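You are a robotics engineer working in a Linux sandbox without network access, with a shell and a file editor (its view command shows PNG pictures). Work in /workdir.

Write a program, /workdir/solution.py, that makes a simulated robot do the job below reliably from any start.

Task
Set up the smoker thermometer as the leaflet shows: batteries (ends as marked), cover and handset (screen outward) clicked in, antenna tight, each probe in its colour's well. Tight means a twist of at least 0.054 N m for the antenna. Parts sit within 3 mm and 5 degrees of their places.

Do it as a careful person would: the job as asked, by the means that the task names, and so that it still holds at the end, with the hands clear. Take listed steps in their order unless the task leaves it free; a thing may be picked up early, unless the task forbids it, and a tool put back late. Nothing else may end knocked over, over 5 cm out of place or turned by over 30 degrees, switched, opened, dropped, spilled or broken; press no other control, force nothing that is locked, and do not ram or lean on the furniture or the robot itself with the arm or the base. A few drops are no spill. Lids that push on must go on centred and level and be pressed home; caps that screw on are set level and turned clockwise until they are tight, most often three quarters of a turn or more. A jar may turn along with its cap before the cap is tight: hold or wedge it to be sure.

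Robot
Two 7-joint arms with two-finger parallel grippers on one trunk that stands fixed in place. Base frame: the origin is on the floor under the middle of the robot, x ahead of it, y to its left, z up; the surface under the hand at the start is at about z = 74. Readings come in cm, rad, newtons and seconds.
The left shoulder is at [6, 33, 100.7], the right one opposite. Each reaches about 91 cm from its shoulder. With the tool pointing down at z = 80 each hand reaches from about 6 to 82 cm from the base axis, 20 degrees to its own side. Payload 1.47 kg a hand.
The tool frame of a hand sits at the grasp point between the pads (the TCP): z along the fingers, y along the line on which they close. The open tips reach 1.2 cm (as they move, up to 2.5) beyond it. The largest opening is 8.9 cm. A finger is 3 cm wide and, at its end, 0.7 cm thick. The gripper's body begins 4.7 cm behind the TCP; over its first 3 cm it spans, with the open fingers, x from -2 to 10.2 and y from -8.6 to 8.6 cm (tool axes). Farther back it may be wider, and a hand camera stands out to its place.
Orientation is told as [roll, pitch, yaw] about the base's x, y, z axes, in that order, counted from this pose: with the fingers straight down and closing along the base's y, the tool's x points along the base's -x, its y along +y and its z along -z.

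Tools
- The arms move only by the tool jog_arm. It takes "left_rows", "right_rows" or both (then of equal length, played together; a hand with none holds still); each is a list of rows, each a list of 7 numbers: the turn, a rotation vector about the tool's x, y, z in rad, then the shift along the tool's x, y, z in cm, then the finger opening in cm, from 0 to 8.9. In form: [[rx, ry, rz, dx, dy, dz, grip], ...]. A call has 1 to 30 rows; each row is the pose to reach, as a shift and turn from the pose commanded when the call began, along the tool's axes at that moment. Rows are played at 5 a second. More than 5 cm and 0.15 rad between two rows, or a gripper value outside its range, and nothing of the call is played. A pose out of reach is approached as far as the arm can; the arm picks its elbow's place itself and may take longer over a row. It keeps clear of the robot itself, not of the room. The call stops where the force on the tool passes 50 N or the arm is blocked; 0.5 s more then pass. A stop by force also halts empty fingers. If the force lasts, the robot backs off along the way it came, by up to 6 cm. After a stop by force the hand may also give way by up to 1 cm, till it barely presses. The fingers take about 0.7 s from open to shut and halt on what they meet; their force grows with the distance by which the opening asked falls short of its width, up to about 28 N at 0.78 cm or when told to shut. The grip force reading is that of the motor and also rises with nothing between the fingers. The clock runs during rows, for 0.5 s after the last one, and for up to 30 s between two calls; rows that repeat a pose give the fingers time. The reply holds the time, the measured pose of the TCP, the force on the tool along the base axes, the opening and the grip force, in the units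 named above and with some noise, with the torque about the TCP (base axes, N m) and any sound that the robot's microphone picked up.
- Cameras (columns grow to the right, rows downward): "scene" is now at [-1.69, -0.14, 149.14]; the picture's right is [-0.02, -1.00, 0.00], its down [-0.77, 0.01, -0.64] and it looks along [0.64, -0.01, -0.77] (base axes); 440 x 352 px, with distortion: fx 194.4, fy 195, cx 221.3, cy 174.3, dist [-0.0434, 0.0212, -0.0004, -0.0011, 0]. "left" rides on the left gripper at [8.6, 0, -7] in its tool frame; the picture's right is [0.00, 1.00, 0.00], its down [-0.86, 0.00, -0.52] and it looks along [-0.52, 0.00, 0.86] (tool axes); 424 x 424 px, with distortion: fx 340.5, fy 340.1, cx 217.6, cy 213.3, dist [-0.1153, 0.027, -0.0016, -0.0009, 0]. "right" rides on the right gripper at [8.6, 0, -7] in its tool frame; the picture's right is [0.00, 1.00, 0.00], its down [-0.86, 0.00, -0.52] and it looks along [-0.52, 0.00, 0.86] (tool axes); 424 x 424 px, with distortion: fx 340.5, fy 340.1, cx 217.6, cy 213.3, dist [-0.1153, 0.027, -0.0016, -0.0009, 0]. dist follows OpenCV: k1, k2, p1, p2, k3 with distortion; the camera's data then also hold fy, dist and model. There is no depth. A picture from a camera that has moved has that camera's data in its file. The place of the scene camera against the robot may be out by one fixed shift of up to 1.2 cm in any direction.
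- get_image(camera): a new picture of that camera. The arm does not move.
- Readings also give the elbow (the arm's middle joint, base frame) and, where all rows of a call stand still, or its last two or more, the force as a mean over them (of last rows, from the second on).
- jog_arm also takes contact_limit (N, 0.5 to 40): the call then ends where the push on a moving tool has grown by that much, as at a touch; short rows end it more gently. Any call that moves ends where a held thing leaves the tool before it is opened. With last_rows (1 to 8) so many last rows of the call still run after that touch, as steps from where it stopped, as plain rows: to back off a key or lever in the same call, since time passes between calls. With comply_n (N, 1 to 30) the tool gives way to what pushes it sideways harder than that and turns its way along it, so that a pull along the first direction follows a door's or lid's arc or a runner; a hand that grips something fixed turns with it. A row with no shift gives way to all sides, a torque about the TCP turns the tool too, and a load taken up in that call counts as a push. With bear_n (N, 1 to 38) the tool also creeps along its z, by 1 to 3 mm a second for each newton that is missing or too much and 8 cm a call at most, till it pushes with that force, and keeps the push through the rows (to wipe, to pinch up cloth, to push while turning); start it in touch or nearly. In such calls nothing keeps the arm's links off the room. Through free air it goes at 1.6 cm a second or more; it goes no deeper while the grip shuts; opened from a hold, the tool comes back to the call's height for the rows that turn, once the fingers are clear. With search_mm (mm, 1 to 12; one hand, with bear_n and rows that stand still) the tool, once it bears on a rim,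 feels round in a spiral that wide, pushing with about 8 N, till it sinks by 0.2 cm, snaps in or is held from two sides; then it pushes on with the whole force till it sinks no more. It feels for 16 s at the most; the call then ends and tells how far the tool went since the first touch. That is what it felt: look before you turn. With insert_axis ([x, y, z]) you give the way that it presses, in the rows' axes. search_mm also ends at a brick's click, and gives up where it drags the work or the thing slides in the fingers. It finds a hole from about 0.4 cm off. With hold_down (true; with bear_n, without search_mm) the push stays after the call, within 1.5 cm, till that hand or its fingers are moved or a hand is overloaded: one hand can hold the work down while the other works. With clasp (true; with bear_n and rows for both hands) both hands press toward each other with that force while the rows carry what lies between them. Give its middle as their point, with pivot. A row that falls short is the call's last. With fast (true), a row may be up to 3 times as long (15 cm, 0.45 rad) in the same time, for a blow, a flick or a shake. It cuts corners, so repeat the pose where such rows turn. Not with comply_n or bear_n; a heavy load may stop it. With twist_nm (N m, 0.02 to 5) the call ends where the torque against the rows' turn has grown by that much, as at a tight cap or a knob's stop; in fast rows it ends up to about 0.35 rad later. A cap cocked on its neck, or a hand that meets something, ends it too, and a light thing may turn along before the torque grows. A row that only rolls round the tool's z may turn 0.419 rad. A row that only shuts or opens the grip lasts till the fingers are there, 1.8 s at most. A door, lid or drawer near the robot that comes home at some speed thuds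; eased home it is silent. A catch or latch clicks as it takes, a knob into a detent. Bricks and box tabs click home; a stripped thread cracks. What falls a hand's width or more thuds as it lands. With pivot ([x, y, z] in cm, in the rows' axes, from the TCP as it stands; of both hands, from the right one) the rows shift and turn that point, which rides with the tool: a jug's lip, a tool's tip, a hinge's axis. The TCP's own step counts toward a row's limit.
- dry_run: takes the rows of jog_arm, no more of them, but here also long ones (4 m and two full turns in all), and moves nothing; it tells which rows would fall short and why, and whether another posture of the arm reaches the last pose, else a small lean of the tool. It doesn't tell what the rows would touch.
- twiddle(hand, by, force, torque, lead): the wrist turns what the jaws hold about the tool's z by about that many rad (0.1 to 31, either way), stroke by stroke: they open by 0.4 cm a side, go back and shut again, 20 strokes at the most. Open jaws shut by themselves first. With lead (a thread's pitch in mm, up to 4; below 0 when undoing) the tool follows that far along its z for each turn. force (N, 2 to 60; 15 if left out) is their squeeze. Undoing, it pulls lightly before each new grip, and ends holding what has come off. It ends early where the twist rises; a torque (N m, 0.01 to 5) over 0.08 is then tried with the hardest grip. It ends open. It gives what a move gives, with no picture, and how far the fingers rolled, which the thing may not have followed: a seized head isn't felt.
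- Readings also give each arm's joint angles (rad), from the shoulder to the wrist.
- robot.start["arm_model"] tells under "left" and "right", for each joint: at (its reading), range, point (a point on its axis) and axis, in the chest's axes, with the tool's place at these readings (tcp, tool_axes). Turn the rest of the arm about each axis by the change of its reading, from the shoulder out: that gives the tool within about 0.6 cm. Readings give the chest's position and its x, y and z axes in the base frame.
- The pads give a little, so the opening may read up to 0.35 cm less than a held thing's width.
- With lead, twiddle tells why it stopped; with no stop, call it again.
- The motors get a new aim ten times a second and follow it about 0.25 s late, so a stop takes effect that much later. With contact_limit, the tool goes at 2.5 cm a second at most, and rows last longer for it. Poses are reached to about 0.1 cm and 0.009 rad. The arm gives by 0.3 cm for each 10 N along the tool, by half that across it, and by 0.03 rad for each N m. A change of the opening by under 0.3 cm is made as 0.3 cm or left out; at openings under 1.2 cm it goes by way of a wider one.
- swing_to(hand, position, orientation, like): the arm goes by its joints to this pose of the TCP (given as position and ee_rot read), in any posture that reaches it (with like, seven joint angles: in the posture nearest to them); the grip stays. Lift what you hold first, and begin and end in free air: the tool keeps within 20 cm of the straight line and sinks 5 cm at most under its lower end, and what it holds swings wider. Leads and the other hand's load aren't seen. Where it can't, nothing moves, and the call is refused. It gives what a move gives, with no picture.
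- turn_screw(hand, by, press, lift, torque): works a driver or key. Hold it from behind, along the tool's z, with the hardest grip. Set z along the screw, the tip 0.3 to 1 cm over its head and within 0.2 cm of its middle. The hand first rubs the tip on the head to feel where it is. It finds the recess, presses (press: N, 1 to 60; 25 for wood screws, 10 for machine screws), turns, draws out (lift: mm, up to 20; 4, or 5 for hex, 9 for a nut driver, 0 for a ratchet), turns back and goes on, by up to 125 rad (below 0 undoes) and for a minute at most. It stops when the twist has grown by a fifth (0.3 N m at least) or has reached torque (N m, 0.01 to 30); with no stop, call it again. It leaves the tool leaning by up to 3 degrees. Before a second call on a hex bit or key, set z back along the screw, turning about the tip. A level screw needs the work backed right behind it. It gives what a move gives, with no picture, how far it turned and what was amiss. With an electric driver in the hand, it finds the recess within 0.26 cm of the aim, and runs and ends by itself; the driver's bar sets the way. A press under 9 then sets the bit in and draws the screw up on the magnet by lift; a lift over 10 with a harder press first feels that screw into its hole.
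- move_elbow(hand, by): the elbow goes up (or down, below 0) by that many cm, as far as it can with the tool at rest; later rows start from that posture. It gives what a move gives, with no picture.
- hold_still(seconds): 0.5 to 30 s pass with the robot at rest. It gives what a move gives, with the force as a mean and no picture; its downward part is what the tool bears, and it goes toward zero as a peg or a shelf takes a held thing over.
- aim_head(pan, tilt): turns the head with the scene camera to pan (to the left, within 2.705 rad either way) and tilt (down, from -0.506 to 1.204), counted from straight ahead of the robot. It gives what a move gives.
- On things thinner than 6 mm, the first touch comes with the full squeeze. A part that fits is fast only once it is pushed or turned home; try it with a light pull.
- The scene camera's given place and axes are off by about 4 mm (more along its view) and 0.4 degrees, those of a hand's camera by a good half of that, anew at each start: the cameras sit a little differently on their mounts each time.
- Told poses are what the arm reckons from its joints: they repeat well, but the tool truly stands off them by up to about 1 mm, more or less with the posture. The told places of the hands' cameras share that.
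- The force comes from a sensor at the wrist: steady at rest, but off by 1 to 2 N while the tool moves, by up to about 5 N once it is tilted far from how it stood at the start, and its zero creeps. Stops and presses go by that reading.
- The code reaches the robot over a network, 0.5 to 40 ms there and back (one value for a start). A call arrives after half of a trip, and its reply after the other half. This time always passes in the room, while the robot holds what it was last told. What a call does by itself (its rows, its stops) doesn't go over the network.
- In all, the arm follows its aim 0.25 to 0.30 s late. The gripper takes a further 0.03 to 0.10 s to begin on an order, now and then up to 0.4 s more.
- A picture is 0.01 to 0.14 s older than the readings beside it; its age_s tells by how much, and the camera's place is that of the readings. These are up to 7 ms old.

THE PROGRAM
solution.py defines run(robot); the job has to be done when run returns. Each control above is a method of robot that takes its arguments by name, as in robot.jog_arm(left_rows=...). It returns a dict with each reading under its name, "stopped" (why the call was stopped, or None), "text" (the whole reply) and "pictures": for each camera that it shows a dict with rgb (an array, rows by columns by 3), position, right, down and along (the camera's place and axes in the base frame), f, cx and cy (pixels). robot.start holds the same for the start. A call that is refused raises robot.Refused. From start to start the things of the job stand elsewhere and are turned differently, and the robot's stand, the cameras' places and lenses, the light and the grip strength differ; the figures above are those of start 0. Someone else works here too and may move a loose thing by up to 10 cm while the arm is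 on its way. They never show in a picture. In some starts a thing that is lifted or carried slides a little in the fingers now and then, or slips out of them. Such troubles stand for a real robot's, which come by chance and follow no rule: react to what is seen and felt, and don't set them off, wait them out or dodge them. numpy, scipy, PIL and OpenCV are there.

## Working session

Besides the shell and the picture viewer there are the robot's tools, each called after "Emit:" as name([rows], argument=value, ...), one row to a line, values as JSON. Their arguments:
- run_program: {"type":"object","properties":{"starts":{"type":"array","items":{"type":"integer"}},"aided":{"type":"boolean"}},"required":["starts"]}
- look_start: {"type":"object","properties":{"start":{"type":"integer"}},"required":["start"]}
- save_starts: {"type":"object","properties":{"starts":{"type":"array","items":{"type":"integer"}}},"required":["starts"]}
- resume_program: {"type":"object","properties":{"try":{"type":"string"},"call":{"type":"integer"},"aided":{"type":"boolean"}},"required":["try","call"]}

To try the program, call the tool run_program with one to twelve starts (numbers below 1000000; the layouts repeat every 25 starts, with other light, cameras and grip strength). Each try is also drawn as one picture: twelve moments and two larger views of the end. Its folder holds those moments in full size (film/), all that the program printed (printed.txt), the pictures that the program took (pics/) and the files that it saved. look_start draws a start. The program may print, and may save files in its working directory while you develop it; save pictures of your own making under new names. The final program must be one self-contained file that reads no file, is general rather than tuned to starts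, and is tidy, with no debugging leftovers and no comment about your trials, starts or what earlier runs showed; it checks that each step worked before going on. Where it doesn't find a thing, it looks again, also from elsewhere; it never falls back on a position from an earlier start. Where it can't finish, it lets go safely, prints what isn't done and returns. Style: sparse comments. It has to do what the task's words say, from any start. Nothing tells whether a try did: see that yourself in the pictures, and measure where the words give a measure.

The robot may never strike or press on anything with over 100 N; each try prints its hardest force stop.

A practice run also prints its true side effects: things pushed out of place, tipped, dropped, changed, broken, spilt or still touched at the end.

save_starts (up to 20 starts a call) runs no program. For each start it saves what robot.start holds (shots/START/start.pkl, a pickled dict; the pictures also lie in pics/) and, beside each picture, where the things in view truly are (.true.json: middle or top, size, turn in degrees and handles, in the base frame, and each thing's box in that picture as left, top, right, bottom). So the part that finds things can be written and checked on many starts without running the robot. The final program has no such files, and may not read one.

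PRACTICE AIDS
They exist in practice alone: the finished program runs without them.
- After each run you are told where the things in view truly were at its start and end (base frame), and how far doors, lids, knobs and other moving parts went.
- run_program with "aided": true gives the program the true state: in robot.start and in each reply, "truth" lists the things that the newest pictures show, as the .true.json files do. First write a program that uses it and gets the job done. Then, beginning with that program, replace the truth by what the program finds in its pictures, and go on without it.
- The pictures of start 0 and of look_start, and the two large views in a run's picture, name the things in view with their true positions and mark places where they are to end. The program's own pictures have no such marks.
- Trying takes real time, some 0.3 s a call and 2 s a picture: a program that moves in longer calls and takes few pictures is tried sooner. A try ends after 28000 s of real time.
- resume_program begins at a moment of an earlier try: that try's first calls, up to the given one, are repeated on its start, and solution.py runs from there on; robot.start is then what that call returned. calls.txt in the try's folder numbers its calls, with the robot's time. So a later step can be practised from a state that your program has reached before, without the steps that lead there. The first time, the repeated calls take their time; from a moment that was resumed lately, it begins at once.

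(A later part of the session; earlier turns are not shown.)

```bash
cd /workdir && cat src/g_world.py src/h_planning.py
```

```text
# ---------------------------------------------------------------- the room

class World:
    """The robot, what it knows of the room, and how it looks for things."""

    def __init__(self, robot):
        self.robot, self.last = robot, robot.start
        self.arms = [Arm(self, 'left'), Arm(self, 'right')]
        self.dock = self.board = None
        self.leaflet = boxes()
        self.parts, self.views, self.bare_views = [], [], []
        self.clicks, self.bay_open, self.sharing = 0, True, False

    def call(self, name, **arguments):
        self.last = getattr(self.robot, name)(**arguments)
        heard = ' '.join(line for line in self.last['text'].splitlines() if line.startswith('heard'))
        self.clicks += 'snap' in heard or 'click' in heard
        return self.last

    def other(self, arm):
        return self.arms[arm is self.arms[0]]

    @property
    def floors(self):
        return moved(self.board, FLOORS)

    @property
    def ground(self):
        return np.vstack([self.floors, moved(self.dock, np.vstack([DOCK_BASE, DOCK_TOP[:1]]))])

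    def loose(self, *without):
        known = [p for p in self.parts if p.place is not None and not p.holder and p not in without]
        return np.vstack([boxes()] + [moved(p.place, p.shape) for p in known])

    def fixed(self):
        return np.vstack([moved(self.dock, np.vstack([DOCK_BASE, DOCK_TOP])), moved(self.board, FIXTURES),
                          self.leaflet])

    def solids(self, *without):
        return np.vstack([self.fixed(), self.loose(*without)])

    def obstacles(self, arm):
        if self.dock is None:
            return boxes((0, 150, -99, 99, 0, TABLE_Z + 16), (72, 150, -99, 99, 0, TABLE_Z + 28), (0, 150, 55, 99, 0, 200))
        other = self.other(arm)
        unseen = [moved(self.board @ shift(p.lead), boxes((-3, 3, -8, 8, -12, 2.5)))
                  for p in self.parts if p.pose is None]
        return np.vstack([self.solids(), self.floors, moved(self.board, WALLS), other.solids(other.aim), *unseen])

    def make_room(self, arm):
        other = self.other(arm)
        if not self.sharing and distance(other.aim, other.home) > 1:
            self.sharing = True
            try:
                other.travel(other.home)
            finally:
                self.sharing = False

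    def viewpoints(self, arm, point, way, marks, unlike, facing):
        """Tool poses from which the point is seen from about that far, each with a cost."""
        blocks = boxes() if self.dock is None else self.solids()
        blocks = np.vstack([blocks] + [a.solids(a.aim) for a in self.arms if a.part])
        for yaw, pitch, farther in product(range(0, 360, 30), (-15, 0, 15, 30), (0, 6)):
            R = pointing_down(yaw * DEG, pitch * DEG)
            sight = R @ arm.camera[:3, :3] @ unit(np.array([0, -0.08, 1]))
            eye = point - (way + farther) * sight
            T = pose(R, eye - R @ arm.camera[:3, 3])
            if T[2, 3] > TABLE_Z + 16.5 and arm.chain.slack(T) > 1.5:
                alike = sum(max(0, np.arccos(0.75) - np.arccos(min(1, sight @ unit(point - v.pose[:3, 3]))))
                            for v in unlike)
                covered = hidden(marks, eye, blocks).mean() if len(marks) else 0
                covered += 0 if facing is None else max(0, 0.7 + sight @ facing)
                effort = distance(T, arm.aim) / 40 + angle_between(T, arm.aim) / 5
                yield 8 * alike + 6 * covered + farther / 8 + np.arccos(-sight[2]) + effort, arm, T

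    def look(self, point, way, marks=(), unlike=(), arms=None, facing=None):
        """A picture of the point that shows the marks, from another side than the views in unlike."""
        point = np.asarray(point, float)
        arms = arms or [arm for arm in self.arms if not arm.part]
        options = [o for arm in arms for o in self.viewpoints(arm, point, way, marks, unlike, facing)]
        tries = 0
        for _, arm, T in sorted(options, key=lambda o: o[0]):
            self.make_room(arm)
            if gap(moved(T, gripper(OPEN)), self.obstacles(arm)) > 2.5 and arm.chain.posture(T) is not None:
                try:
                    arm.travel(T)
                except Trouble:
                    tries += 1
                    if tries < 6:
                        continue
                    break
                arm.set_grip(OPEN)
                self.views.append(arm.picture())
                return self.views[-1]
        raise Trouble('found no place to look from')

    def views_of(self, point, way, marks, count, unlike=(), facing=None):
        """Pictures of the marks from different sides, out of the recent ones where they will do."""
        chosen, blocks = [], self.solids()
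        for view in sorted(self.views, key=lambda v: np.linalg.norm(v.pose[:3, 3] - point)):
            sight = unit(point - view.pose[:3, 3])
            if (len(chosen) < count and np.linalg.norm(point - view.pose[:3, 3]) < way + 9
                    and view.sees(marks, blocks).mean() > 0.9 and (facing is None or sight @ facing < -0.5)
                    and all(sight @ unit(point - v.pose[:3, 3]) < 0.85 for v in [*chosen, *unlike])):
                chosen.append(view)
        while len(chosen) < count:
            chosen.append(self.look(point, way, marks, [*chosen, *unlike], facing=facing))
        return chosen

    def find_dock(self):
        spots = [(61, 0), (58, 18), (58, -18), (45, 0), (50, 35), (50, -35)]
        if self.dock is not None:
            spots.insert(0, self.dock[:2, 3])
        earlier = []
        for x, y in spots * 2:
            earlier.append(self.look((x, y, TABLE_Z + 2), 47, unlike=earlier[-len(spots):-len(spots) + 1]))
            dock = spot_dock(earlier[-1])
            if dock is not None:
                self.set_dock(dock)
                return
        raise Trouble('the dock is nowhere to be seen')

    def set_dock(self, dock):
        for part in self.parts:
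            if part.done:
                part.place = dock @ inv(self.dock) @ part.place
        self.dock = dock

    def refit_dock(self, view, *hiding):
        blocks = np.vstack([self.loose(), *hiding])
        dock, counts = fit([view], dock_body(self.bay_open), self.dock, (0.5, 0.5, 0.002, 0.001, 0.001, 0.03),
                           blocks, (14, 8, 4, 2, 2))
        if counts[0, 0] > 40 and agreement(counts) < 0.5:
            raise DockMoved('the dock is not where it was')
        self.set_dock(dock)

    def survey(self):
        """Finds the dock and the leaflet and tunes both cameras."""
        self.board = shift([0, 0, TABLE_Z + BOARD_THICKNESS])
        self.find_dock()
        self.board = self.dock
        self.leaflet = moved(self.board @ shift([24, 0, -BOARD_THICKNESS]), LEAFLET)
        for arm in sorted(self.arms, key=lambda a: a is not self.views[-1].arm):
            views = [v for v in self.views[-1:] if v.arm is arm]
            middle = apply(self.dock, (0, 0, 3))
            marks = apply(self.dock, [(x, 4.5, 1.3) for x in SLOTS] + [well + 0.1 * Z for well in WELLS.values()])
            for _ in range(3):
                views.append(self.look(middle, 28, marks, views[-2:], [arm]))
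            self.set_dock(calibrate(arm, views, self.dock))
            balance(arm, views, self.dock)
            self.board = self.dock
        wide = self.look(apply(self.board, (12, 0, 0)), 47, apply(self.board, [(15, y, 0) for y in (-15, 0, 15)]))
        leaflet = spot_leaflet([wide], self.board)
        if leaflet is None:
            leaflet = spot_leaflet(self.views, self.board)
        if leaflet is not None:
            self.leaflet = moved(leaflet, LEAFLET)

    def lookalikes(self, part, dock_too):
        """Boxes round the known things that may be taken for the part."""
        others = [p for p in self.parts if p.tone != part.tone and not isinstance(p, Handset)]
        on_dock = [WELL_MARKS[colour] for colour in WELLS if part.tone in (colour, 'orange')]
        on_dock += [boxes()] + [DOCK_BASE, DOCK_TOP] * dock_too
        return np.vstack([self.loose(part, *others), self.leaflet, moved(self.dock, np.vstack(on_dock))])

    def inspect(self, part, spot, guesses=()):
        """Looks closely at a spot; tells whether the part is there."""
        marks = spot + ring(np.ptp(part.core, axis=0)[:2].max() / 2 + 1.2, 1.2 * Z, 8)
        part.views, part.faint = self.views_of(spot, 27, marks, 2), False
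        part.place = recognise(part, part.views, spot, 4, guesses, self.solids(part), self.ground,
                               self.lookalikes(part, part.tone == 'dark'))
        return part.place is not None

    def note_dock(self):
        """Keeps pictures of the dock, against which a dark part will show if it falls there."""
        marks = apply(self.dock, oblong(-5, 2, -10, 10, DECK + 0.2))
        self.bare_views = self.views_of(apply(self.dock, (0, 2, DECK)), 31, marks, 2)

    def inspect_dock(self, part):
        """Looks for a dark part on the dark dock; tells whether it is there."""
        if part.tone != 'dark' or not self.bare_views:
            return False
        part.views, part.faint, deck = [], True, apply(self.dock, DECK * Z)
        for before in self.bare_views:
            before.arm.travel(before.tool)
            before.arm.set_grip(OPEN)
            before.arm.line(before.arm.exactly(before.tool), rest=1)
            part.views.append(before.arm.picture())
            part.views[-1].keep_to_changes(before, deck[2])
        part.place = recognise(part, part.views, deck, 12, [], self.solids(part), self.ground, self.leaflet)
        return part.place is not None

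    def leads(self, part, view, thorough):
        """The spots where a picture shows patches that may be the part."""
        sizes, eye = np.sort(np.ptp(part.core, axis=0)), view.pose[:3, 3]
        mask = view.mask(part.tone) & ~view.paint(self.lookalikes(part, part.tone == 'dark' or not thorough))
        raised_places = grown(moved(self.board, FIXTURES[:1]), 1), grown(moved(self.dock, DOCK_TOP[:1]), 1)
        spots = []
        for _, middle, pixels in blobs(mask, 20):
            ray = view.rays(middle)
            enter, leave = ray_hits(eye, ray, np.vstack(raised_places))
            for spot in [view.at_height(middle, self.board[2, 3] + 0.8)[0], *(eye + np.outer(enter[enter < leave], ray))]:
                area = pixels * (np.linalg.norm(spot - eye) / view.focal[0]) ** 2 / (sizes[1] * sizes[2])
                if (0.1 if thorough else 0.25) < area < 2.6 and 24 < spot[0] < 92 and abs(spot[1]) < 66:
                    spots.append(spot)
        return sorted(spots, key=lambda s: np.hypot(*(s - apply(self.board, part.lead))[:2]))[:5]

    def scan(self, part, area, thorough, tried, unlike):
        """Looks over an area of the table, and closely at what may be the part."""
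        point = apply(self.board, (*area, 0))
        unlike.append(self.views_of(point, 40, point + ring(6, 3.5 * Z, 8), 1, unlike[-1:])[0])
        for spot in self.leads(part, unlike[-1], thorough):
            if all(np.linalg.norm(spot - s) > 2.5 for s in tried):
                tried.append(spot)
                if self.inspect(part, spot):
                    return True
        return False

    def lose(self, part):
        """Keeps of a part's place no more than a lead for the search."""
        part.lead = apply(inv(self.board) @ part.pose, part.middle)
        if part.holder:
            part.holder.part = None
        part.place = part.holder = None

    def find(self, part):
        """Looks for a part where it should be, then where it may have fallen, then all over the table."""
        groups = []
        if part.place is not None:
            groups.append([part.place])
            self.lose(part)
        lead = apply(self.board, part.lead)
        groups += [group for group in ([self.board @ T for T in part.stands], [self.dock @ part.seat])
                   if any(np.hypot(*(T[:2, 3] - lead[:2])) < 4 for T in group)]
        for group in groups + [[T] for g in groups if len(g) > 1 for T in g]:
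            if self.inspect(part, np.mean([apply(T, part.middle) for T in group], 0), group):
                return
        if self.inspect_dock(part):
            return
        here = tuple(part.lead[:2])
        areas = sorted(AREAS, key=lambda area: np.linalg.norm(area - part.lead[:2]))
        tried, earlier = [], {area: [] for area in [here] + areas}
        for thorough, some in ((False, [here] + areas[:2]), (True, [here]), (False, areas[2:]), (True, areas)):
            tried = [] if thorough else tried
            if any(self.scan(part, area, thorough, tried, earlier[area]) for area in some):
                return
        raise Lost(f'the {part.name} is nowhere to be seen')


# ---------------------------------------------------------------- planning

Choice = namedtuple('Choice', 'cost arm grasp tool', defaults=(None, None, None))
NO_CHOICE = Choice(np.inf)
SHUT = Grasp(None, 0.0, 0.0, 0)
HANDOVER_COST, DETOUR_COST = 5, 14
NUDGE_GAP = 0.6


def cheapest(choices):
    return min(choices, key=lambda c: c.cost, default=NO_CHOICE)


class Planner(World):
    """Chooses arms, grasps and tool poses."""

    def best_tool(self, arm, grasp, tools, way, around, bound=np.inf, watched=None):
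        """The cheapest of the tool poses at which the fingers can open and shut, and from which they can go that way."""
        ranked = []
        for T in tools[tools[:, 2, 2] < -0.45]:
            slack = min(arm.chain.slack(T), arm.chain.slack(shift(way) @ T))
            if slack > 0.9:
                effort = angle_between(T, arm.aim) / 6 + distance(T, arm.aim) / 100
                ranked.append((lean(T) / 0.35 + 0.6 * max(0, 3.5 - slack) + effort, T))
        best, hand = Choice(bound), gripper(grasp.opening, grasp.width)
        for cost, T in sorted(ranked, key=lambda r: r[0]):
            if cost > best.cost:
                break
            if gap(moved(T, hand), self.floors, 0.5) < 0.05:
                continue
            if gap(moved(T, hand), around, 0.5) < -0.12:
                continue
            passed = [shift(u * way) @ T for u in np.linspace(0, 1, 3 + int(np.linalg.norm(way[:2]) / 2))]
            passed += [P @ shift(-4 * Z) for P in (passed[0], passed[-1])]
            room = gap(np.vstack([moved(P, hand) for P in passed]), around, 2.5)
            cost += 0.5 / (max(room, 0) + 0.15) + 30 * max(-room, 0)
            if watched is not None:
                cost += 2 * hidden(watched, (shift(way) @ T @ arm.camera)[:3, 3], around).mean()
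            if room > -0.12 and cost < best.cost and self.can_take(arm, T):
                best = Choice(cost, arm, grasp, T)
        return best if best.arm else NO_CHOICE

    @staticmethod
    def can_take(arm, T):
        q = arm.chain.posture(T)
        return q is not None and abs(q[6]) < arm.chain.high[6] - 0.15

    def plan_seat(self, arm, part, grasp, bound=np.inf):
        """The tool pose at which a part, held with this grasp, has gone into its place."""
        entered, rise = raised(self.dock @ part.seat, part.entry), max(part.rim - part.entry + 1.5, 4)
        return self.best_tool(arm, grasp._replace(opening=grasp.width + 0.5), entered @ np.array(part.turns) @ grasp.tool,
                              rise * Z, self.solids(part), bound, apply(raised(entered, rise), [part.middle]))

    def takers(self, arm, part):
        """The grasps with which an arm can seat a part, the cheapest first."""
        seats = [(grasp, self.plan_seat(arm, part, grasp)) for grasp in part.grasps if grasp.opening > grasp.width + 1.5]
        return sorted((Choice(grasp.cost + seat.cost, arm, grasp) for grasp, seat in seats if seat.arm),
                      key=lambda c: c.cost)

    @staticmethod
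    def fit_together(giving, taking):
        """Whether two hands can hold a part at once, and either can open."""
        between = inv(giving.tool) @ taking.tool
        return gap(gripper(round(min(giving.width + 1.4, OPEN), 1), giving.width),
                   moved(between, gripper(taking.opening, taking.width))) > 0.3

    def clear_height(self, part):
        """How far a part has to be lifted to come free."""
        around = self.solids(part)
        for height in np.arange(3, 14, 0.5):
            if gap(moved(raised(part.place, height), part.shape), around) > 1.4:
                return height
        return 3

    def plan_pick(self, part, arms=None):
        """The best way to pick a part up, with an eye to how it gets to its place."""
        around, rise = self.solids(part), self.clear_height(part) * Z
        best, takers = NO_CHOICE, {}
        for grasp in sorted(part.grasps, key=lambda g: g.cost):
            tools = part.place @ np.array(part.turns) @ grasp.tool
            for arm in arms or self.arms:
                pick = self.best_tool(arm, grasp, tools, rise, around, best.cost - grasp.cost - 0.2)
                if not pick.arm:
                    continue
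                cost = grasp.cost + pick.cost + sum(2 for T in part.failed if np.allclose(T, pick.tool, atol=0.3))
                onward = min(self.plan_seat(arm, part, grasp, best.cost - cost).cost, DETOUR_COST)
                if part.large and onward > HANDOVER_COST and cost + HANDOVER_COST < best.cost:
                    other = self.other(arm)
                    if other not in takers:
                        takers[other] = self.takers(other, part)
                    taker = next((c for c in takers[other] if self.fit_together(grasp, c.grasp)), NO_CHOICE)
                    onward = min(onward, HANDOVER_COST + taker.cost / 2)
                best = cheapest([best, pick._replace(cost=cost + onward)])
        return best

    def plan_handover(self, giver, grasp):
        """The other arm's grasp and the giver's pose for passing a part over, or None."""
        taker = self.other(giver)
        toward = unit(taker.chain.shoulder - giver.chain.shoulder)
        for choice in self.takers(taker, giver.part):
            if not self.fit_together(grasp, choice.grasp):
                continue
            a, b = grasp.tool[:3, 2], choice.grasp.tool[:3, 2]
            axes = frame(a - b, a + b + 1e-3 * grasp.tool[:3, 0], giver.part.middle)
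            for tilt, x, z in product((0, 20, -20, 45, -45, 90, -90), (41, 36), (14, 20)):
                T = frame(toward, rot(tilt * DEG * Y) @ -Z, (x, 0, TABLE_Z + z)) @ inv(axes)
                ends = ((giver, T @ grasp.tool), (taker, T @ choice.grasp.tool))
                if all(gap(moved(tool, gripper(OPEN)), np.vstack([self.solids(), self.floors])) > 3
                       and self.can_take(arm, tool) and self.can_take(arm, tool @ shift(-7 * Z)) for arm, tool in ends):
                    return choice.grasp, T @ grasp.tool
        return None

    def plan_show(self, arm):
        """A pose that holds a part out toward the other hand, with the pads level."""
        toward = unit(self.other(arm).chain.shoulder - arm.chain.shoulder)
        poses = [turn(yaw * DEG * Z) @ frame(sense * X, toward, (0, 0, 0)) for yaw in (0, 25, -25) for sense in (1, -1)]
        for T in poses:
            T = shift((42, 0, TABLE_Z + 20) - apply(T @ arm.part.held, arm.part.middle)) @ T
            if self.can_take(arm, T) and gap(arm.solids(T), self.solids()) > 3:
                return T
        raise Trouble(f'no way to show the {arm.part.name}')

    def plan_rest(self, arm, grasp):
        """The tool pose for laying the held part down in the open."""
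        part, choices = arm.part, []
        around, grasp = self.solids(), grasp._replace(opening=min(grasp.width + 1.2, OPEN))
        flips = part.flips if part.marks else part.flips[:1]
        for rank, (rest, flip) in enumerate(product(part.rests[:1] if part.round else part.rests, flips)):
            for (x, y), yaw in product(RESTING_PLACES, range(0, 360, 45)):
                T = pose(rot(yaw * DEG * Z) @ rest) @ flip
                T = shift(apply(self.board, (x, y, -BOARD_THICKNESS)) - apply(T, part.middle) * [1, 1, 0]
                          - apply(T, corners(part.shape))[..., 2].min() * Z) @ T
                cost = abs(y) / 16 + rank + angle_between(T, self.dock @ part.seat) / 3
                if cost < cheapest(choices).cost and gap(moved(T, part.shape), around) > 3.5:
                    choice = self.best_tool(arm, grasp, T @ np.array(part.turns) @ grasp.tool, 4 * Z, around,
                                            cheapest(choices).cost - cost)
                    choices.append(choice._replace(cost=choice.cost + cost))
        return cheapest(choices)

    def plan_poke(self, part, point):
        """The tool pose that has the shut fingertips on the point."""
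        tools = []
        for yaw, pitch in product(range(0, 360, 90), (0, 15, -15)):
            R = pointing_down(heading(self.dock) + yaw * DEG, pitch * DEG)
            tools.append(pose(R, point - R @ [-1.4 * np.sign(pitch), 0, tip_reach(0)]))
        return cheapest(self.best_tool(arm, SHUT, np.array(tools), 3 * Z, self.solids(part)) for arm in self.arms)

    def pushers(self, part, direction):
        """Tool poses with the shut fingertips just behind a lying part."""
        P, tools = apply(part.place, corners(part.shape)).reshape(-1, 3), []
        rear = P[P @ direction < (P @ direction).min() + 1.5].mean(0)
        behind = rear + direction * (((P - rear) @ direction).min() - NUDGE_GAP)
        behind[2] = P[:, 2].min() + 0.3
        across, tips = np.cross(Z, direction), np.array(oblong(-1.5, 1.5, -0.7, 0.7, tip_reach(0)))
        for yaw, pitch, roll in product(range(0, 360, 15), (-30, -15, 0, 15, 30, 45), range(-30, 31, 10)):
            R = rot(roll * DEG * direction) @ rot(-pitch * DEG * across) @ pointing_down(
                np.arctan2(direction[1], direction[0]) + yaw * DEG)
            Q = tips @ R.T
            front = Q[Q @ direction > (Q @ direction).max() - 0.3]
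            if front[:, 2].mean() - Q[:, 2].min() < 0.8 or pitch > 0:
                wide = np.ptp(front @ across) > 2.5
                tools += [pose(R, behind + aside * across - np.r_[front.mean(0)[:2], Q[:, 2].min()])
                          for aside in (0, 0.5, -0.5) + (1, -1, 1.4, -1.4) * int(wide)]
        return np.array(tools)

    def plan_nudge(self, part):
        """A push along the surface that brings a hemmed-in part to where it can be grasped."""
        start, around = part.place, self.solids(part)
        own = [unit(a * [1, 1, 0]) for a in start[:3, [2] if part.round else [0, 1, 2]].T if abs(a[2]) < 0.3]
        others = [a for a in self.board[:3, :2].T if all(abs(a @ b) < 0.99 for b in own)]
        for axes in (own, others):
            open_ways = [(d, self.pushers(part, d)) for axis in axes for d in (axis, -axis)]
            for length in (3, 5, 8, 11, 15, 20):
                for direction, tools in open_ways[:]:
                    way = (length + NUDGE_GAP) * direction
                    swept = [moved(shift(u * direction) @ start, part.shape) for u in np.arange(length + 1)]
                    plan = NO_CHOICE
                    if gap(np.vstack(swept), np.vstack([around, self.floors])) > -0.3:
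                        plan = cheapest(self.best_tool(arm, SHUT, tools, way, around) for arm in self.arms)
                    if not plan.arm:
                        open_ways = [w for w in open_ways if w[0] is not direction]
                        continue
                    part.place = shift(length * direction) @ start
                    helps, part.place = self.plan_pick(part).arm, start
                    if helps:
                        return plan, way
        raise Trouble(f'no way to grasp the {part.name}')
```

```bash
cd /workdir && cat src/i_job.py
```

```text
# ---------------------------------------------------------------- the job

HOPS = [[(0, 0), (1, 0), (-1, 0), (0, 1), (0, -1)],
        [(0, 0), (2, 0), (-2, 0), (1, 1), (-1, -1), (1, -1), (-1, 1)],
        [(0, 0), (3, 0), (-3, 0), (0, 2), (0, -2), (2, 1), (-2, -1), (2, -1), (-2, 1)]]
TIGHT_NM = 0.08


class Job(Planner):
    def present_grasp(self, arm):
        return Grasp(inv(arm.part.held), arm.gripped_width, arm.gripped_width, 0)

    def take(self, arm, part, grasp, tool):
        """Shuts the fingers on a part and checks that they have it."""
        miss = (inv(arm.pose) @ tool)[:3, 3]
        arm.set_grip(0.0)
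        self.views = []
        if abs(arm.width - grasp.width + 0.05) > 0.3:
            arm.set_grip(grasp.opening)
            arm.back_off()
            raise Trouble(f'the fingers missed the {part.name}')
        if part.holder:
            part.holder.part = None
        arm.part, arm.gripped, arm.gripped_width = part, arm.width, grasp.width
        part.holder, part.held, part.faint = arm, shift(miss * [1, 0, 1]) @ inv(grasp.tool), False

    def let_go(self, arm, spare):
        part = arm.part
        part.place, part.views = part.levelled(arm.pose @ part.held), []
        part.holder = arm.part = None
        self.views = []
        arm.set_grip(min(arm.gripped_width + spare, OPEN))
        arm.back_off()

    def hover(self, arm, tool, opening=3.0):
        """Brings the hand to where its camera has a close view of what it is to grasp."""
        self.make_room(arm)
        for back, rise in ((6, 0), (4.5, 0), (3, 4), (3.5, 0), (0, 6), (4, 8)):
            T = arm.above(tool @ shift(-back * Z), rise, False)
            if gap(moved(T, gripper(opening)), self.obstacles(arm)) > 0.3 and arm.chain.posture(T) is not None:
                arm.set_grip(min(arm.grip, opening))
                arm.travel(T)
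                return arm.set_grip(opening)
        raise Trouble('there is no room over the part')

    def confirm(self, part, view):
        """Checks in a close picture that a part still lies where it did, and refines its pose."""
        blocks = self.solids(part)
        T, score = refine(part, part.place, [view], blocks, (12, 8, 4, 2), (0.4, 0.4, 0.08, 0.05, 0.05, 0.1))
        shifted = np.linalg.norm(apply(T, part.middle) - apply(part.place, part.middle))
        if score < 0.45 or shifted > 0.45 or angle_between(T, part.place) > 0.12:
            self.lose(part)
            self.views = []
            raise Trouble(f'the {part.name} is not where it was')
        views = part.views + [view]
        if len(views) > 1:
            T = refine(part, T, views, blocks, (4, 3, 2), (0.3, 0.3, 0.3, 0.1, 0.1, 0.1))[0]
        if len(views) > 1 and part.marks:
            T = best_flip(part, T, views, blocks, self.floors)[0]
        part.place = settled(part, T, view, blocks, self.floors)

    def close_in(self, arm, tool):
        """Moves in along the fingers, gently; tells whether it got there."""
        arm.line(tool @ shift(-3.5 * Z), step=1, rest=1)
        if arm.touch(arm.exactly(tool @ shift(-1.2 * Z)), 3.5, 0.4) or arm.touch(arm.exactly(tool), 3):
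            arm.line(arm.aim @ shift(-0.08 * Z), rest=1)
        return distance(arm.pose, tool) < 0.35

    def nudge(self, part):
        """Pushes a hemmed-in part toward where it can be grasped."""
        plan, way = self.plan_nudge(part)
        arm, before = plan.arm, apply(part.place, part.middle)
        self.hover(arm, plan.tool)
        self.confirm(part, arm.picture())
        arm.set_grip(0.0)
        if self.close_in(arm, shift(apply(part.place, part.middle) - before) @ plan.tool):
            start = arm.aim
            arm.touch(shift(way) @ start, 5, 0.3)
            part.place = shift((arm.aim - start)[:3, 3] - NUDGE_GAP * unit(way)) @ part.place
            arm.step(-0.4 * unit(way))
        arm.back_off()
        self.views = []
        self.find(part)

    def approach(self, part):
        """Hovers over the part; gives the grasp that a close picture bears out."""
        for _ in range(7):
            plan = self.plan_pick(part)
            if not plan.arm:
                self.nudge(part)
                continue
            arm, meant = plan.arm, plan.tool
            part.failed.append(meant)
            self.hover(arm, meant, max(plan.grasp.opening, 3.0))
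            self.confirm(part, arm.picture())
            tools = part.place @ np.array(part.turns) @ plan.grasp.tool
            same = [distance(T, meant) < 1 and angle_between(T, meant) < 0.2 for T in tools]
            plan = self.best_tool(arm, plan.grasp, tools[same], self.clear_height(part) * Z, self.solids(part))
            if plan.arm:
                return plan
        raise Trouble(f'no steady plan for the {part.name}')

    def pick(self, part):
        plan = self.approach(part)
        arm, rise = plan.arm, self.clear_height(part)
        arm.set_grip(plan.grasp.opening)
        if not self.close_in(arm, plan.tool):
            arm.back_off()
            raise Trouble(f'the fingers met something on the way to the {part.name}')
        self.take(arm, part, plan.grasp, plan.tool)
        part.source = (part.place, rise)
        if arm.touch(raised(arm.aim, rise), 14, 0.5):
            self.let_go(arm, 0.6)
            raise Trouble(f'the {part.name} is caught')
        part.failed.pop()

    def lay_down(self, arm):
        """Lays the held part down in the open, or else where it came from."""
        part, grasp = arm.part, self.present_grasp(arm)
        plan, rise = self.plan_rest(arm, grasp), 3
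        if not plan.arm:
            place, rise = part.source
            plan = self.best_tool(arm, grasp, place @ np.array(part.turns) @ grasp.tool, rise * Z, self.solids())
        if not plan.arm:
            raise Trouble(f'no place to lay the {part.name} down')
        arm.travel(raised(plan.tool, rise + 1))
        arm.lower(rise + 1.4)
        self.let_go(arm, 1.2)

    def examine(self, arm):
        """Shows the held part to the other hand's camera, to learn how it lies in the fingers."""
        part, other = arm.part, self.other(arm)
        arm.travel(self.plan_show(arm))
        views, blocks = [arm.picture()], moved(arm.pose, np.vstack([gripper(OPEN)[:3], fingers(arm.width)]))
        self.sharing = True
        for _ in range(2):
            T = arm.pose @ part.held
            marks = apply(T, corners(grown(part.shape, 0.15))).reshape(-1, 3)
            for _ in range(2):
                views.append(self.look(apply(T, part.middle), 23, marks, views[1:], [other], part.facing(T)))
            found = slid_pose(part, T, arm.pose, views, blocks)
            part.held = inv(arm.pose) @ found
            if part.facing(T) is None or part.facing(T) @ part.facing(found) > 0:
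                break
        self.sharing = False

    def hand_over(self, giver):
        """Passes the part to the other hand; tells whether there was a way to."""
        part, taker = giver.part, self.other(giver)
        for _ in range(3):
            plan = self.plan_handover(giver, self.present_grasp(giver))
            if plan is None:
                return False
            grasp, shown = plan
            giver.travel(shown)
            own = giver.picture()
            self.sharing = True
            taker.set_grip(grasp.opening)
            taker.travel(giver.aim @ part.held @ grasp.tool @ shift(-7 * Z))
            view, blocks = taker.picture(), moved(giver.pose, fingers(giver.width))
            meant = giver.pose @ part.held
            T, score = refine(part, meant, [own, view], blocks, (12, 8, 4, 2), (0.3, 0.3, 0.3, 0.05, 0.05, 0.05))
            part.held = inv(giver.pose) @ T
            if score > 0.45 and angle_between(T, meant) < 0.3 and self.fit_together(self.present_grasp(giver), grasp):
                break
            self.sharing = False
        else:
            return False
        tool = T @ grasp.tool
        if not self.close_in(taker, tool):
            taker.back_off(7)
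            raise Trouble(f'the hands could not meet at the {part.name}')
        self.take(taker, part, grasp, tool)
        giver.set_grip(min(giver.gripped_width + 1.4, OPEN))
        giver.back_off(8)
        self.sharing = False
        return True

    def height(self, part):
        """How far a held part is above its seat."""
        return (part.holder.pose @ part.held)[2, 3] - (self.dock @ part.seat)[2, 3]

    def line_up(self, arm):
        """Holds the part over its place, going by the camera; gives the tool's pose for the place."""
        part = arm.part
        plan = self.plan_seat(arm, part, self.present_grasp(arm))
        for attempt in range(5):
            if not plan.arm:
                return None
            arm.travel(raised(plan.tool, part.rim - part.entry + 2.2))
            view, meant = arm.picture(), plan.tool
            self.refit_dock(view, moved(view.tool @ part.held, grown(part.shape, 0.5)))
            if part.large and attempt < 3:
                held = held_pose(part, view, self.solids())
                if held is None or distance(held, part.held) > 0.2 or angle_between(held, part.held) > 0.04:
                    self.examine(arm)
                    meant = arm.aim
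                else:
                    part.held = held
            plan = self.plan_seat(arm, part, self.present_grasp(arm))
            if plan.arm and distance(plan.tool, meant) < 0.7 and angle_between(plan.tool, meant) < 0.06:
                break
        return plan.tool

    def try_spot(self, arm, tool):
        """Lowers the part from just over the rim till it meets something."""
        part = arm.part
        over = raised(tool, part.rim - part.entry + 0.5)
        arm.line(raised(over, max(arm.aim[2, 3] - over[2, 3], 0)), step=0.6)
        if not arm.touch(over, 3.5, 0.4):
            arm.line(arm.exactly(over), rest=1)
            arm.lower(part.rim - part.entry + 0.9)
        if part.snug and part.entry + 0.2 < self.height(part) < part.rim + 0.3:
            arm.feel_round()
        for _ in range(3):
            before = self.height(part)
            if not part.entry + 0.25 < before < part.rim - 0.12:
                break
            arm.press(5, before - part.entry)
            if before - self.height(part) < 1:
                break

    def push_home(self, arm):
        """Presses on a part that has gone in; tells False if it turns out to stand on the rim."""
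        part = arm.part
        if part.large:
            part.clicked = arm.press(28, self.height(part) + 0.3)
            if not part.clicked and self.height(part) > -0.15:
                return arm.touch(raised(arm.aim, 1), 2.5)
        elif isinstance(part, Antenna):
            arm.press(5, 0.5)
        elif isinstance(part, Probe) and self.height(part) > 0.3:
            arm.press(6, self.height(part))
        return True

    def insert(self, arm):
        """Puts the part into its place, trying round about where it meets the rim."""
        part = arm.part
        inside = (part.entry + min(part.rim, 3)) / 2
        for attempt, hops in enumerate(HOPS):
            if attempt:
                arm.step(3 * Z, step=1)
                self.examine(arm)
            tool, left, sag = self.line_up(arm), hops[:3] if part.snug else hops[:], 0.0
            if tool is None:
                return False
            along = unit(np.cross(tool[:3, 1], Z))
            while left:
                a, b = 1.2 * part.play * np.array(left.pop(0))
                self.try_spot(arm, shift(a * along + b * np.cross(Z, along) + sag * Z) @ tool)
                if self.height(part) < inside:
                    if self.push_home(arm):
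                        return True
                    break
                if not sag and 0.12 < self.height(part) - part.rim < 1.5:
                    left, sag = [hops[0]] + left, self.height(part) - part.rim
                    part.held = inv(arm.pose) @ raised(arm.pose @ part.held, -sag)
                arm.step((part.rim + 0.5 - min(self.height(part), part.rim)) * Z, step=0.4)
        raise Trouble(f'the {part.name} would not go in')

    def bring(self, part):
        """Gets a part from wherever it lies into its place, still held."""
        for _ in range(5):
            if not part.holder:
                if part.place is None or not part.views:
                    self.find(part)
                self.pick(part)
            if isinstance(part, Handset):
                self.examine(part.holder)
            if self.insert(part.holder):
                return part.holder
            if not (part.large and self.hand_over(part.holder)):
                self.lay_down(part.holder)
        raise Trouble(f'found no way to get the {part.name} to its place')

    def poke(self, part, force):
        """Presses a part home with the shut fingers."""
        seat = self.dock @ part.seat
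        top = np.r_[seat[:2, 3], apply(seat, corners(part.shape))[..., 2].max()]
        plan = self.plan_poke(part, top + part.entry * Z)
        if not plan.arm:
            raise Trouble(f'no way to press on the {part.name}')
        arm = plan.arm
        if distance(arm.aim, plan.tool) > 6 or angle_between(arm.aim, plan.tool) > 0.4:
            arm.travel(raised(plan.tool, 3))
        arm.set_grip(0.0)
        arm.line(arm.exactly(raised(plan.tool, 1.2)), step=1, rest=1)
        arm.lower(1.6 + part.entry)
        proud = arm.pose[2, 3] - plan.tool[2, 3] + part.entry
        clicked = proud < part.entry + 0.4 and arm.press(force, proud + 0.3)
        proud = arm.pose[2, 3] - plan.tool[2, 3] + part.entry
        arm.step(4 * Z, step=1)
        if abs(proud) > (0.45 if clicked else 0.1):
            raise Trouble(f'the {part.name} did not click in')

    def twist(self, arm):
        reply = self.call('hold_still', seconds=0.8)
        return np.array(reply[f'{arm.side}_torque']) @ arm.aim[:3, 2]

    def screw(self, part):
        """Turns the antenna down on its stud till it is tight."""
        part.place = raised(self.dock @ part.seat, part.entry)
        around, axial = self.solids(part), [g for g in part.grasps if g.tool[2, 2] < -0.999]
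        plans = [self.best_tool(arm, g._replace(opening=2.2), part.place @ np.array(part.turns) @ g.tool, 3 * Z, around)
                 for arm in self.arms for g in axial]
        plan = cheapest(p._replace(cost=p.cost + p.grasp.cost) for p in plans if p.arm)
        if not plan.arm:
            raise Trouble('no way to turn the antenna')
        arm, before = plan.arm, self.dock
        self.hover(arm, plan.tool)
        self.refit_dock(arm.picture())
        tool = self.dock @ inv(before) @ plan.tool
        if not self.close_in(arm, tool):
            arm.back_off()
            raise Trouble('the antenna does not stand on its stud')
        arm.line(arm.exactly(tool), rest=1)
        tight = False
        for _ in range(3):
            reply = self.call('twiddle', hand=arm.side, by=31, force=15, torque=0.07, lead=1.1)
            arm.aim, arm.grip = arm.pose, arm.width
            if reply['stopped']:
                tight = self.tighten(arm)
            if tight:
                break
        arm.set_grip(2.6)
        arm.back_off(5.5)
        if not tight:
            raise Trouble('the antenna did not get tight')

    def tighten(self, arm):
        """Turns on with the hardest grip; tells whether the twist got to what is needed."""
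        if arm.joints[6] > arm.chain.high[6] - 1.4 or arm.joints[6] < arm.chain.low[6] + 1.4:
            arm.line(arm.aim @ turn(-np.sign(arm.joints[6]) * 1.2 * Z))
        idle, twists = self.twist(arm), []
        arm.set_grip(0.0)
        while len(twists) < 10 and max(twists, default=0) < TIGHT_NM and abs(arm.width - 1.25) < 0.35:
            arm.line(arm.aim @ turn(0.1 * Z))
            twists.append(abs(self.twist(arm) - idle))
        arm.set_grip(2.2)
        return max(twists, default=0) >= TIGHT_NM or (len(twists) > 4 and np.mean(twists[-4:]) > 0.062)

    def near_seat(self, part):
        if part.place is None or part.holder:
            return False
        seat = self.dock @ part.seat
        offset = apply(part.place, part.middle) - apply(seat, part.middle)
        skew = min(angle_between(part.place, seat @ t) for t in part.turns)
        return np.hypot(*offset[:2]) < 0.45 and abs(offset[2] - part.entry / 2) < part.entry / 2 + 0.35 and skew < 0.2

    def seated(self, part):
        """Whether a part is seen in its place, and the right way round."""
        views = []
        for _ in range(2):
            seat = self.dock @ part.seat
            marks = apply(seat, corners(grown(part.shape, 0.15))).reshape(-1, 3)
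            views = self.views_of(apply(seat, part.middle), 27, marks[marks[:, 2] > marks[:, 2].max() - 1.4], 2, views,
                                  part.facing(seat))
            for view in views:
                self.refit_dock(view)
            seat, blocks = self.dock @ part.seat, self.solids(part)
            T, score = refine(part, seat, views, blocks, (5, 3, 2), (0.2, 0.2, 0.2, 0.03, 0.03, 0.03))
            seated.info = (score, np.linalg.norm(apply(T, part.middle) - apply(seat, part.middle)), angle_between(T, seat), *([mismatch(part, seat @ flip, views, blocks) for flip in part.flips] if part.marks else []))
            if score > part.proof and np.linalg.norm(apply(T, part.middle) - apply(seat, part.middle)) < 0.35:
                return not isinstance(part, Handset) or np.argmin(
                    [mismatch(part, seat @ flip, views, blocks) for flip in part.flips]) == 0
        return False

    def install(self, part):
        if not part.holder and not part.views:
            self.find(part)
        if part.tone == 'dark' and not self.bare_views:
            self.note_dock()
        part.clicked = False
        if not self.near_seat(part):
            arm = self.bring(part)
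            part.clicked &= self.height(part) < 0.4
            self.let_go(arm, 0.5 if isinstance(part, Battery) else 1.0)
        if isinstance(part, Antenna):
            self.screw(part)
        elif not isinstance(part, Probe) and not part.clicked:
            self.poke(part, 28 if part.large else 20)
        part.place, part.done, self.views, self.bare_views = self.dock @ part.seat, True, [], []
        self.bay_open &= not isinstance(part, Cover)

    def recover(self, part, trouble):
        """Frees the hands and forgets what is no longer sure."""
        self.sharing, self.views, part.views = False, [], []
        arm = part.holder
        if arm and arm.width < 0.3:
            self.lose(part)
            arm.set_grip(3.0)
        elif arm:
            arm.gripped = arm.width
            self.lay_down(arm)
        if isinstance(trouble, DockMoved):
            self.find_dock()

    def see_through(self, part):
        trouble = None
        for _ in range(8):
            try:
                if trouble:
                    self.recover(part, trouble)
                return self.install(part)
            except Lost:
                raise
            except Trouble as error:
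                print(f'{error}; trying again')
                trouble = error
        raise trouble

    def list_parts(self):
        views = [v for v in self.views if np.linalg.norm(v.pose[:3, 3] - self.dock[:3, 3]) < 45]
        batteries = [Battery('battery', frame(-Z, plus_side(views, self.dock, x) * Y, (x, BAY_Y, BAY_FLOOR + 0.7)),
                             (-3, 25, 0)) for x in SLOTS]
        cover = Cover('cover', shift([0, BAY_Y, DECK + 0.1]), (-3, 25, 0))
        antenna = Antenna('antenna', shift(STUD), (8.5, 17.5, 6))
        antenna.stands = [shift([8.5, 17.5, 0])]
        probes = [Probe(colour) for colour in WELLS]
        handset = Handset('handset', shift(POCKET + 3.9 * Z), (-4, -23, 0))
        self.parts = [*batteries, cover, antenna, *probes, handset]
        for part in [*probes, handset, antenna, cover, *batteries]:
            self.find(part)

    def complete(self, parts):
        """Installs the parts and looks them over; whatever is amiss is done again."""
        for _ in range(3):
            while not all(part.done for part in parts):
                left = [part for part in parts if not part.done]
                self.see_through(min(left, key=self.effort) if isinstance(left[0], Battery) else left[0])
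            amiss = [part for part in parts if not self.seated(part)]
            if not amiss:
                return
            for part in amiss:
                print(f'the {part.name} is not in its place')
                part.done, part.views = False, []
        raise Trouble('a part does not stay in its place')

    def effort(self, part):
        return np.inf if part.place is None else self.plan_pick(part).cost

    def work(self):
        self.survey()
        self.list_parts()
        self.complete(self.parts[:len(SLOTS)])
        self.complete(self.parts[len(SLOTS):])

    def finish(self):
        for arm in self.arms:
            try:
                if arm.part:
                    self.lay_down(arm)
                self.sharing = True
                arm.travel(arm.home)
            except Trouble as error:
                print(error)


def run(robot):
    job = Job(robot)
    try:
        job.work()
    except (Trouble, robot.Refused) as error:
        left = [part.name for part in job.parts if not part.done] or ['everything']
        print(f'Stopped: {error}. Not done: {", ".join(left)}.')
    job.finish()
```

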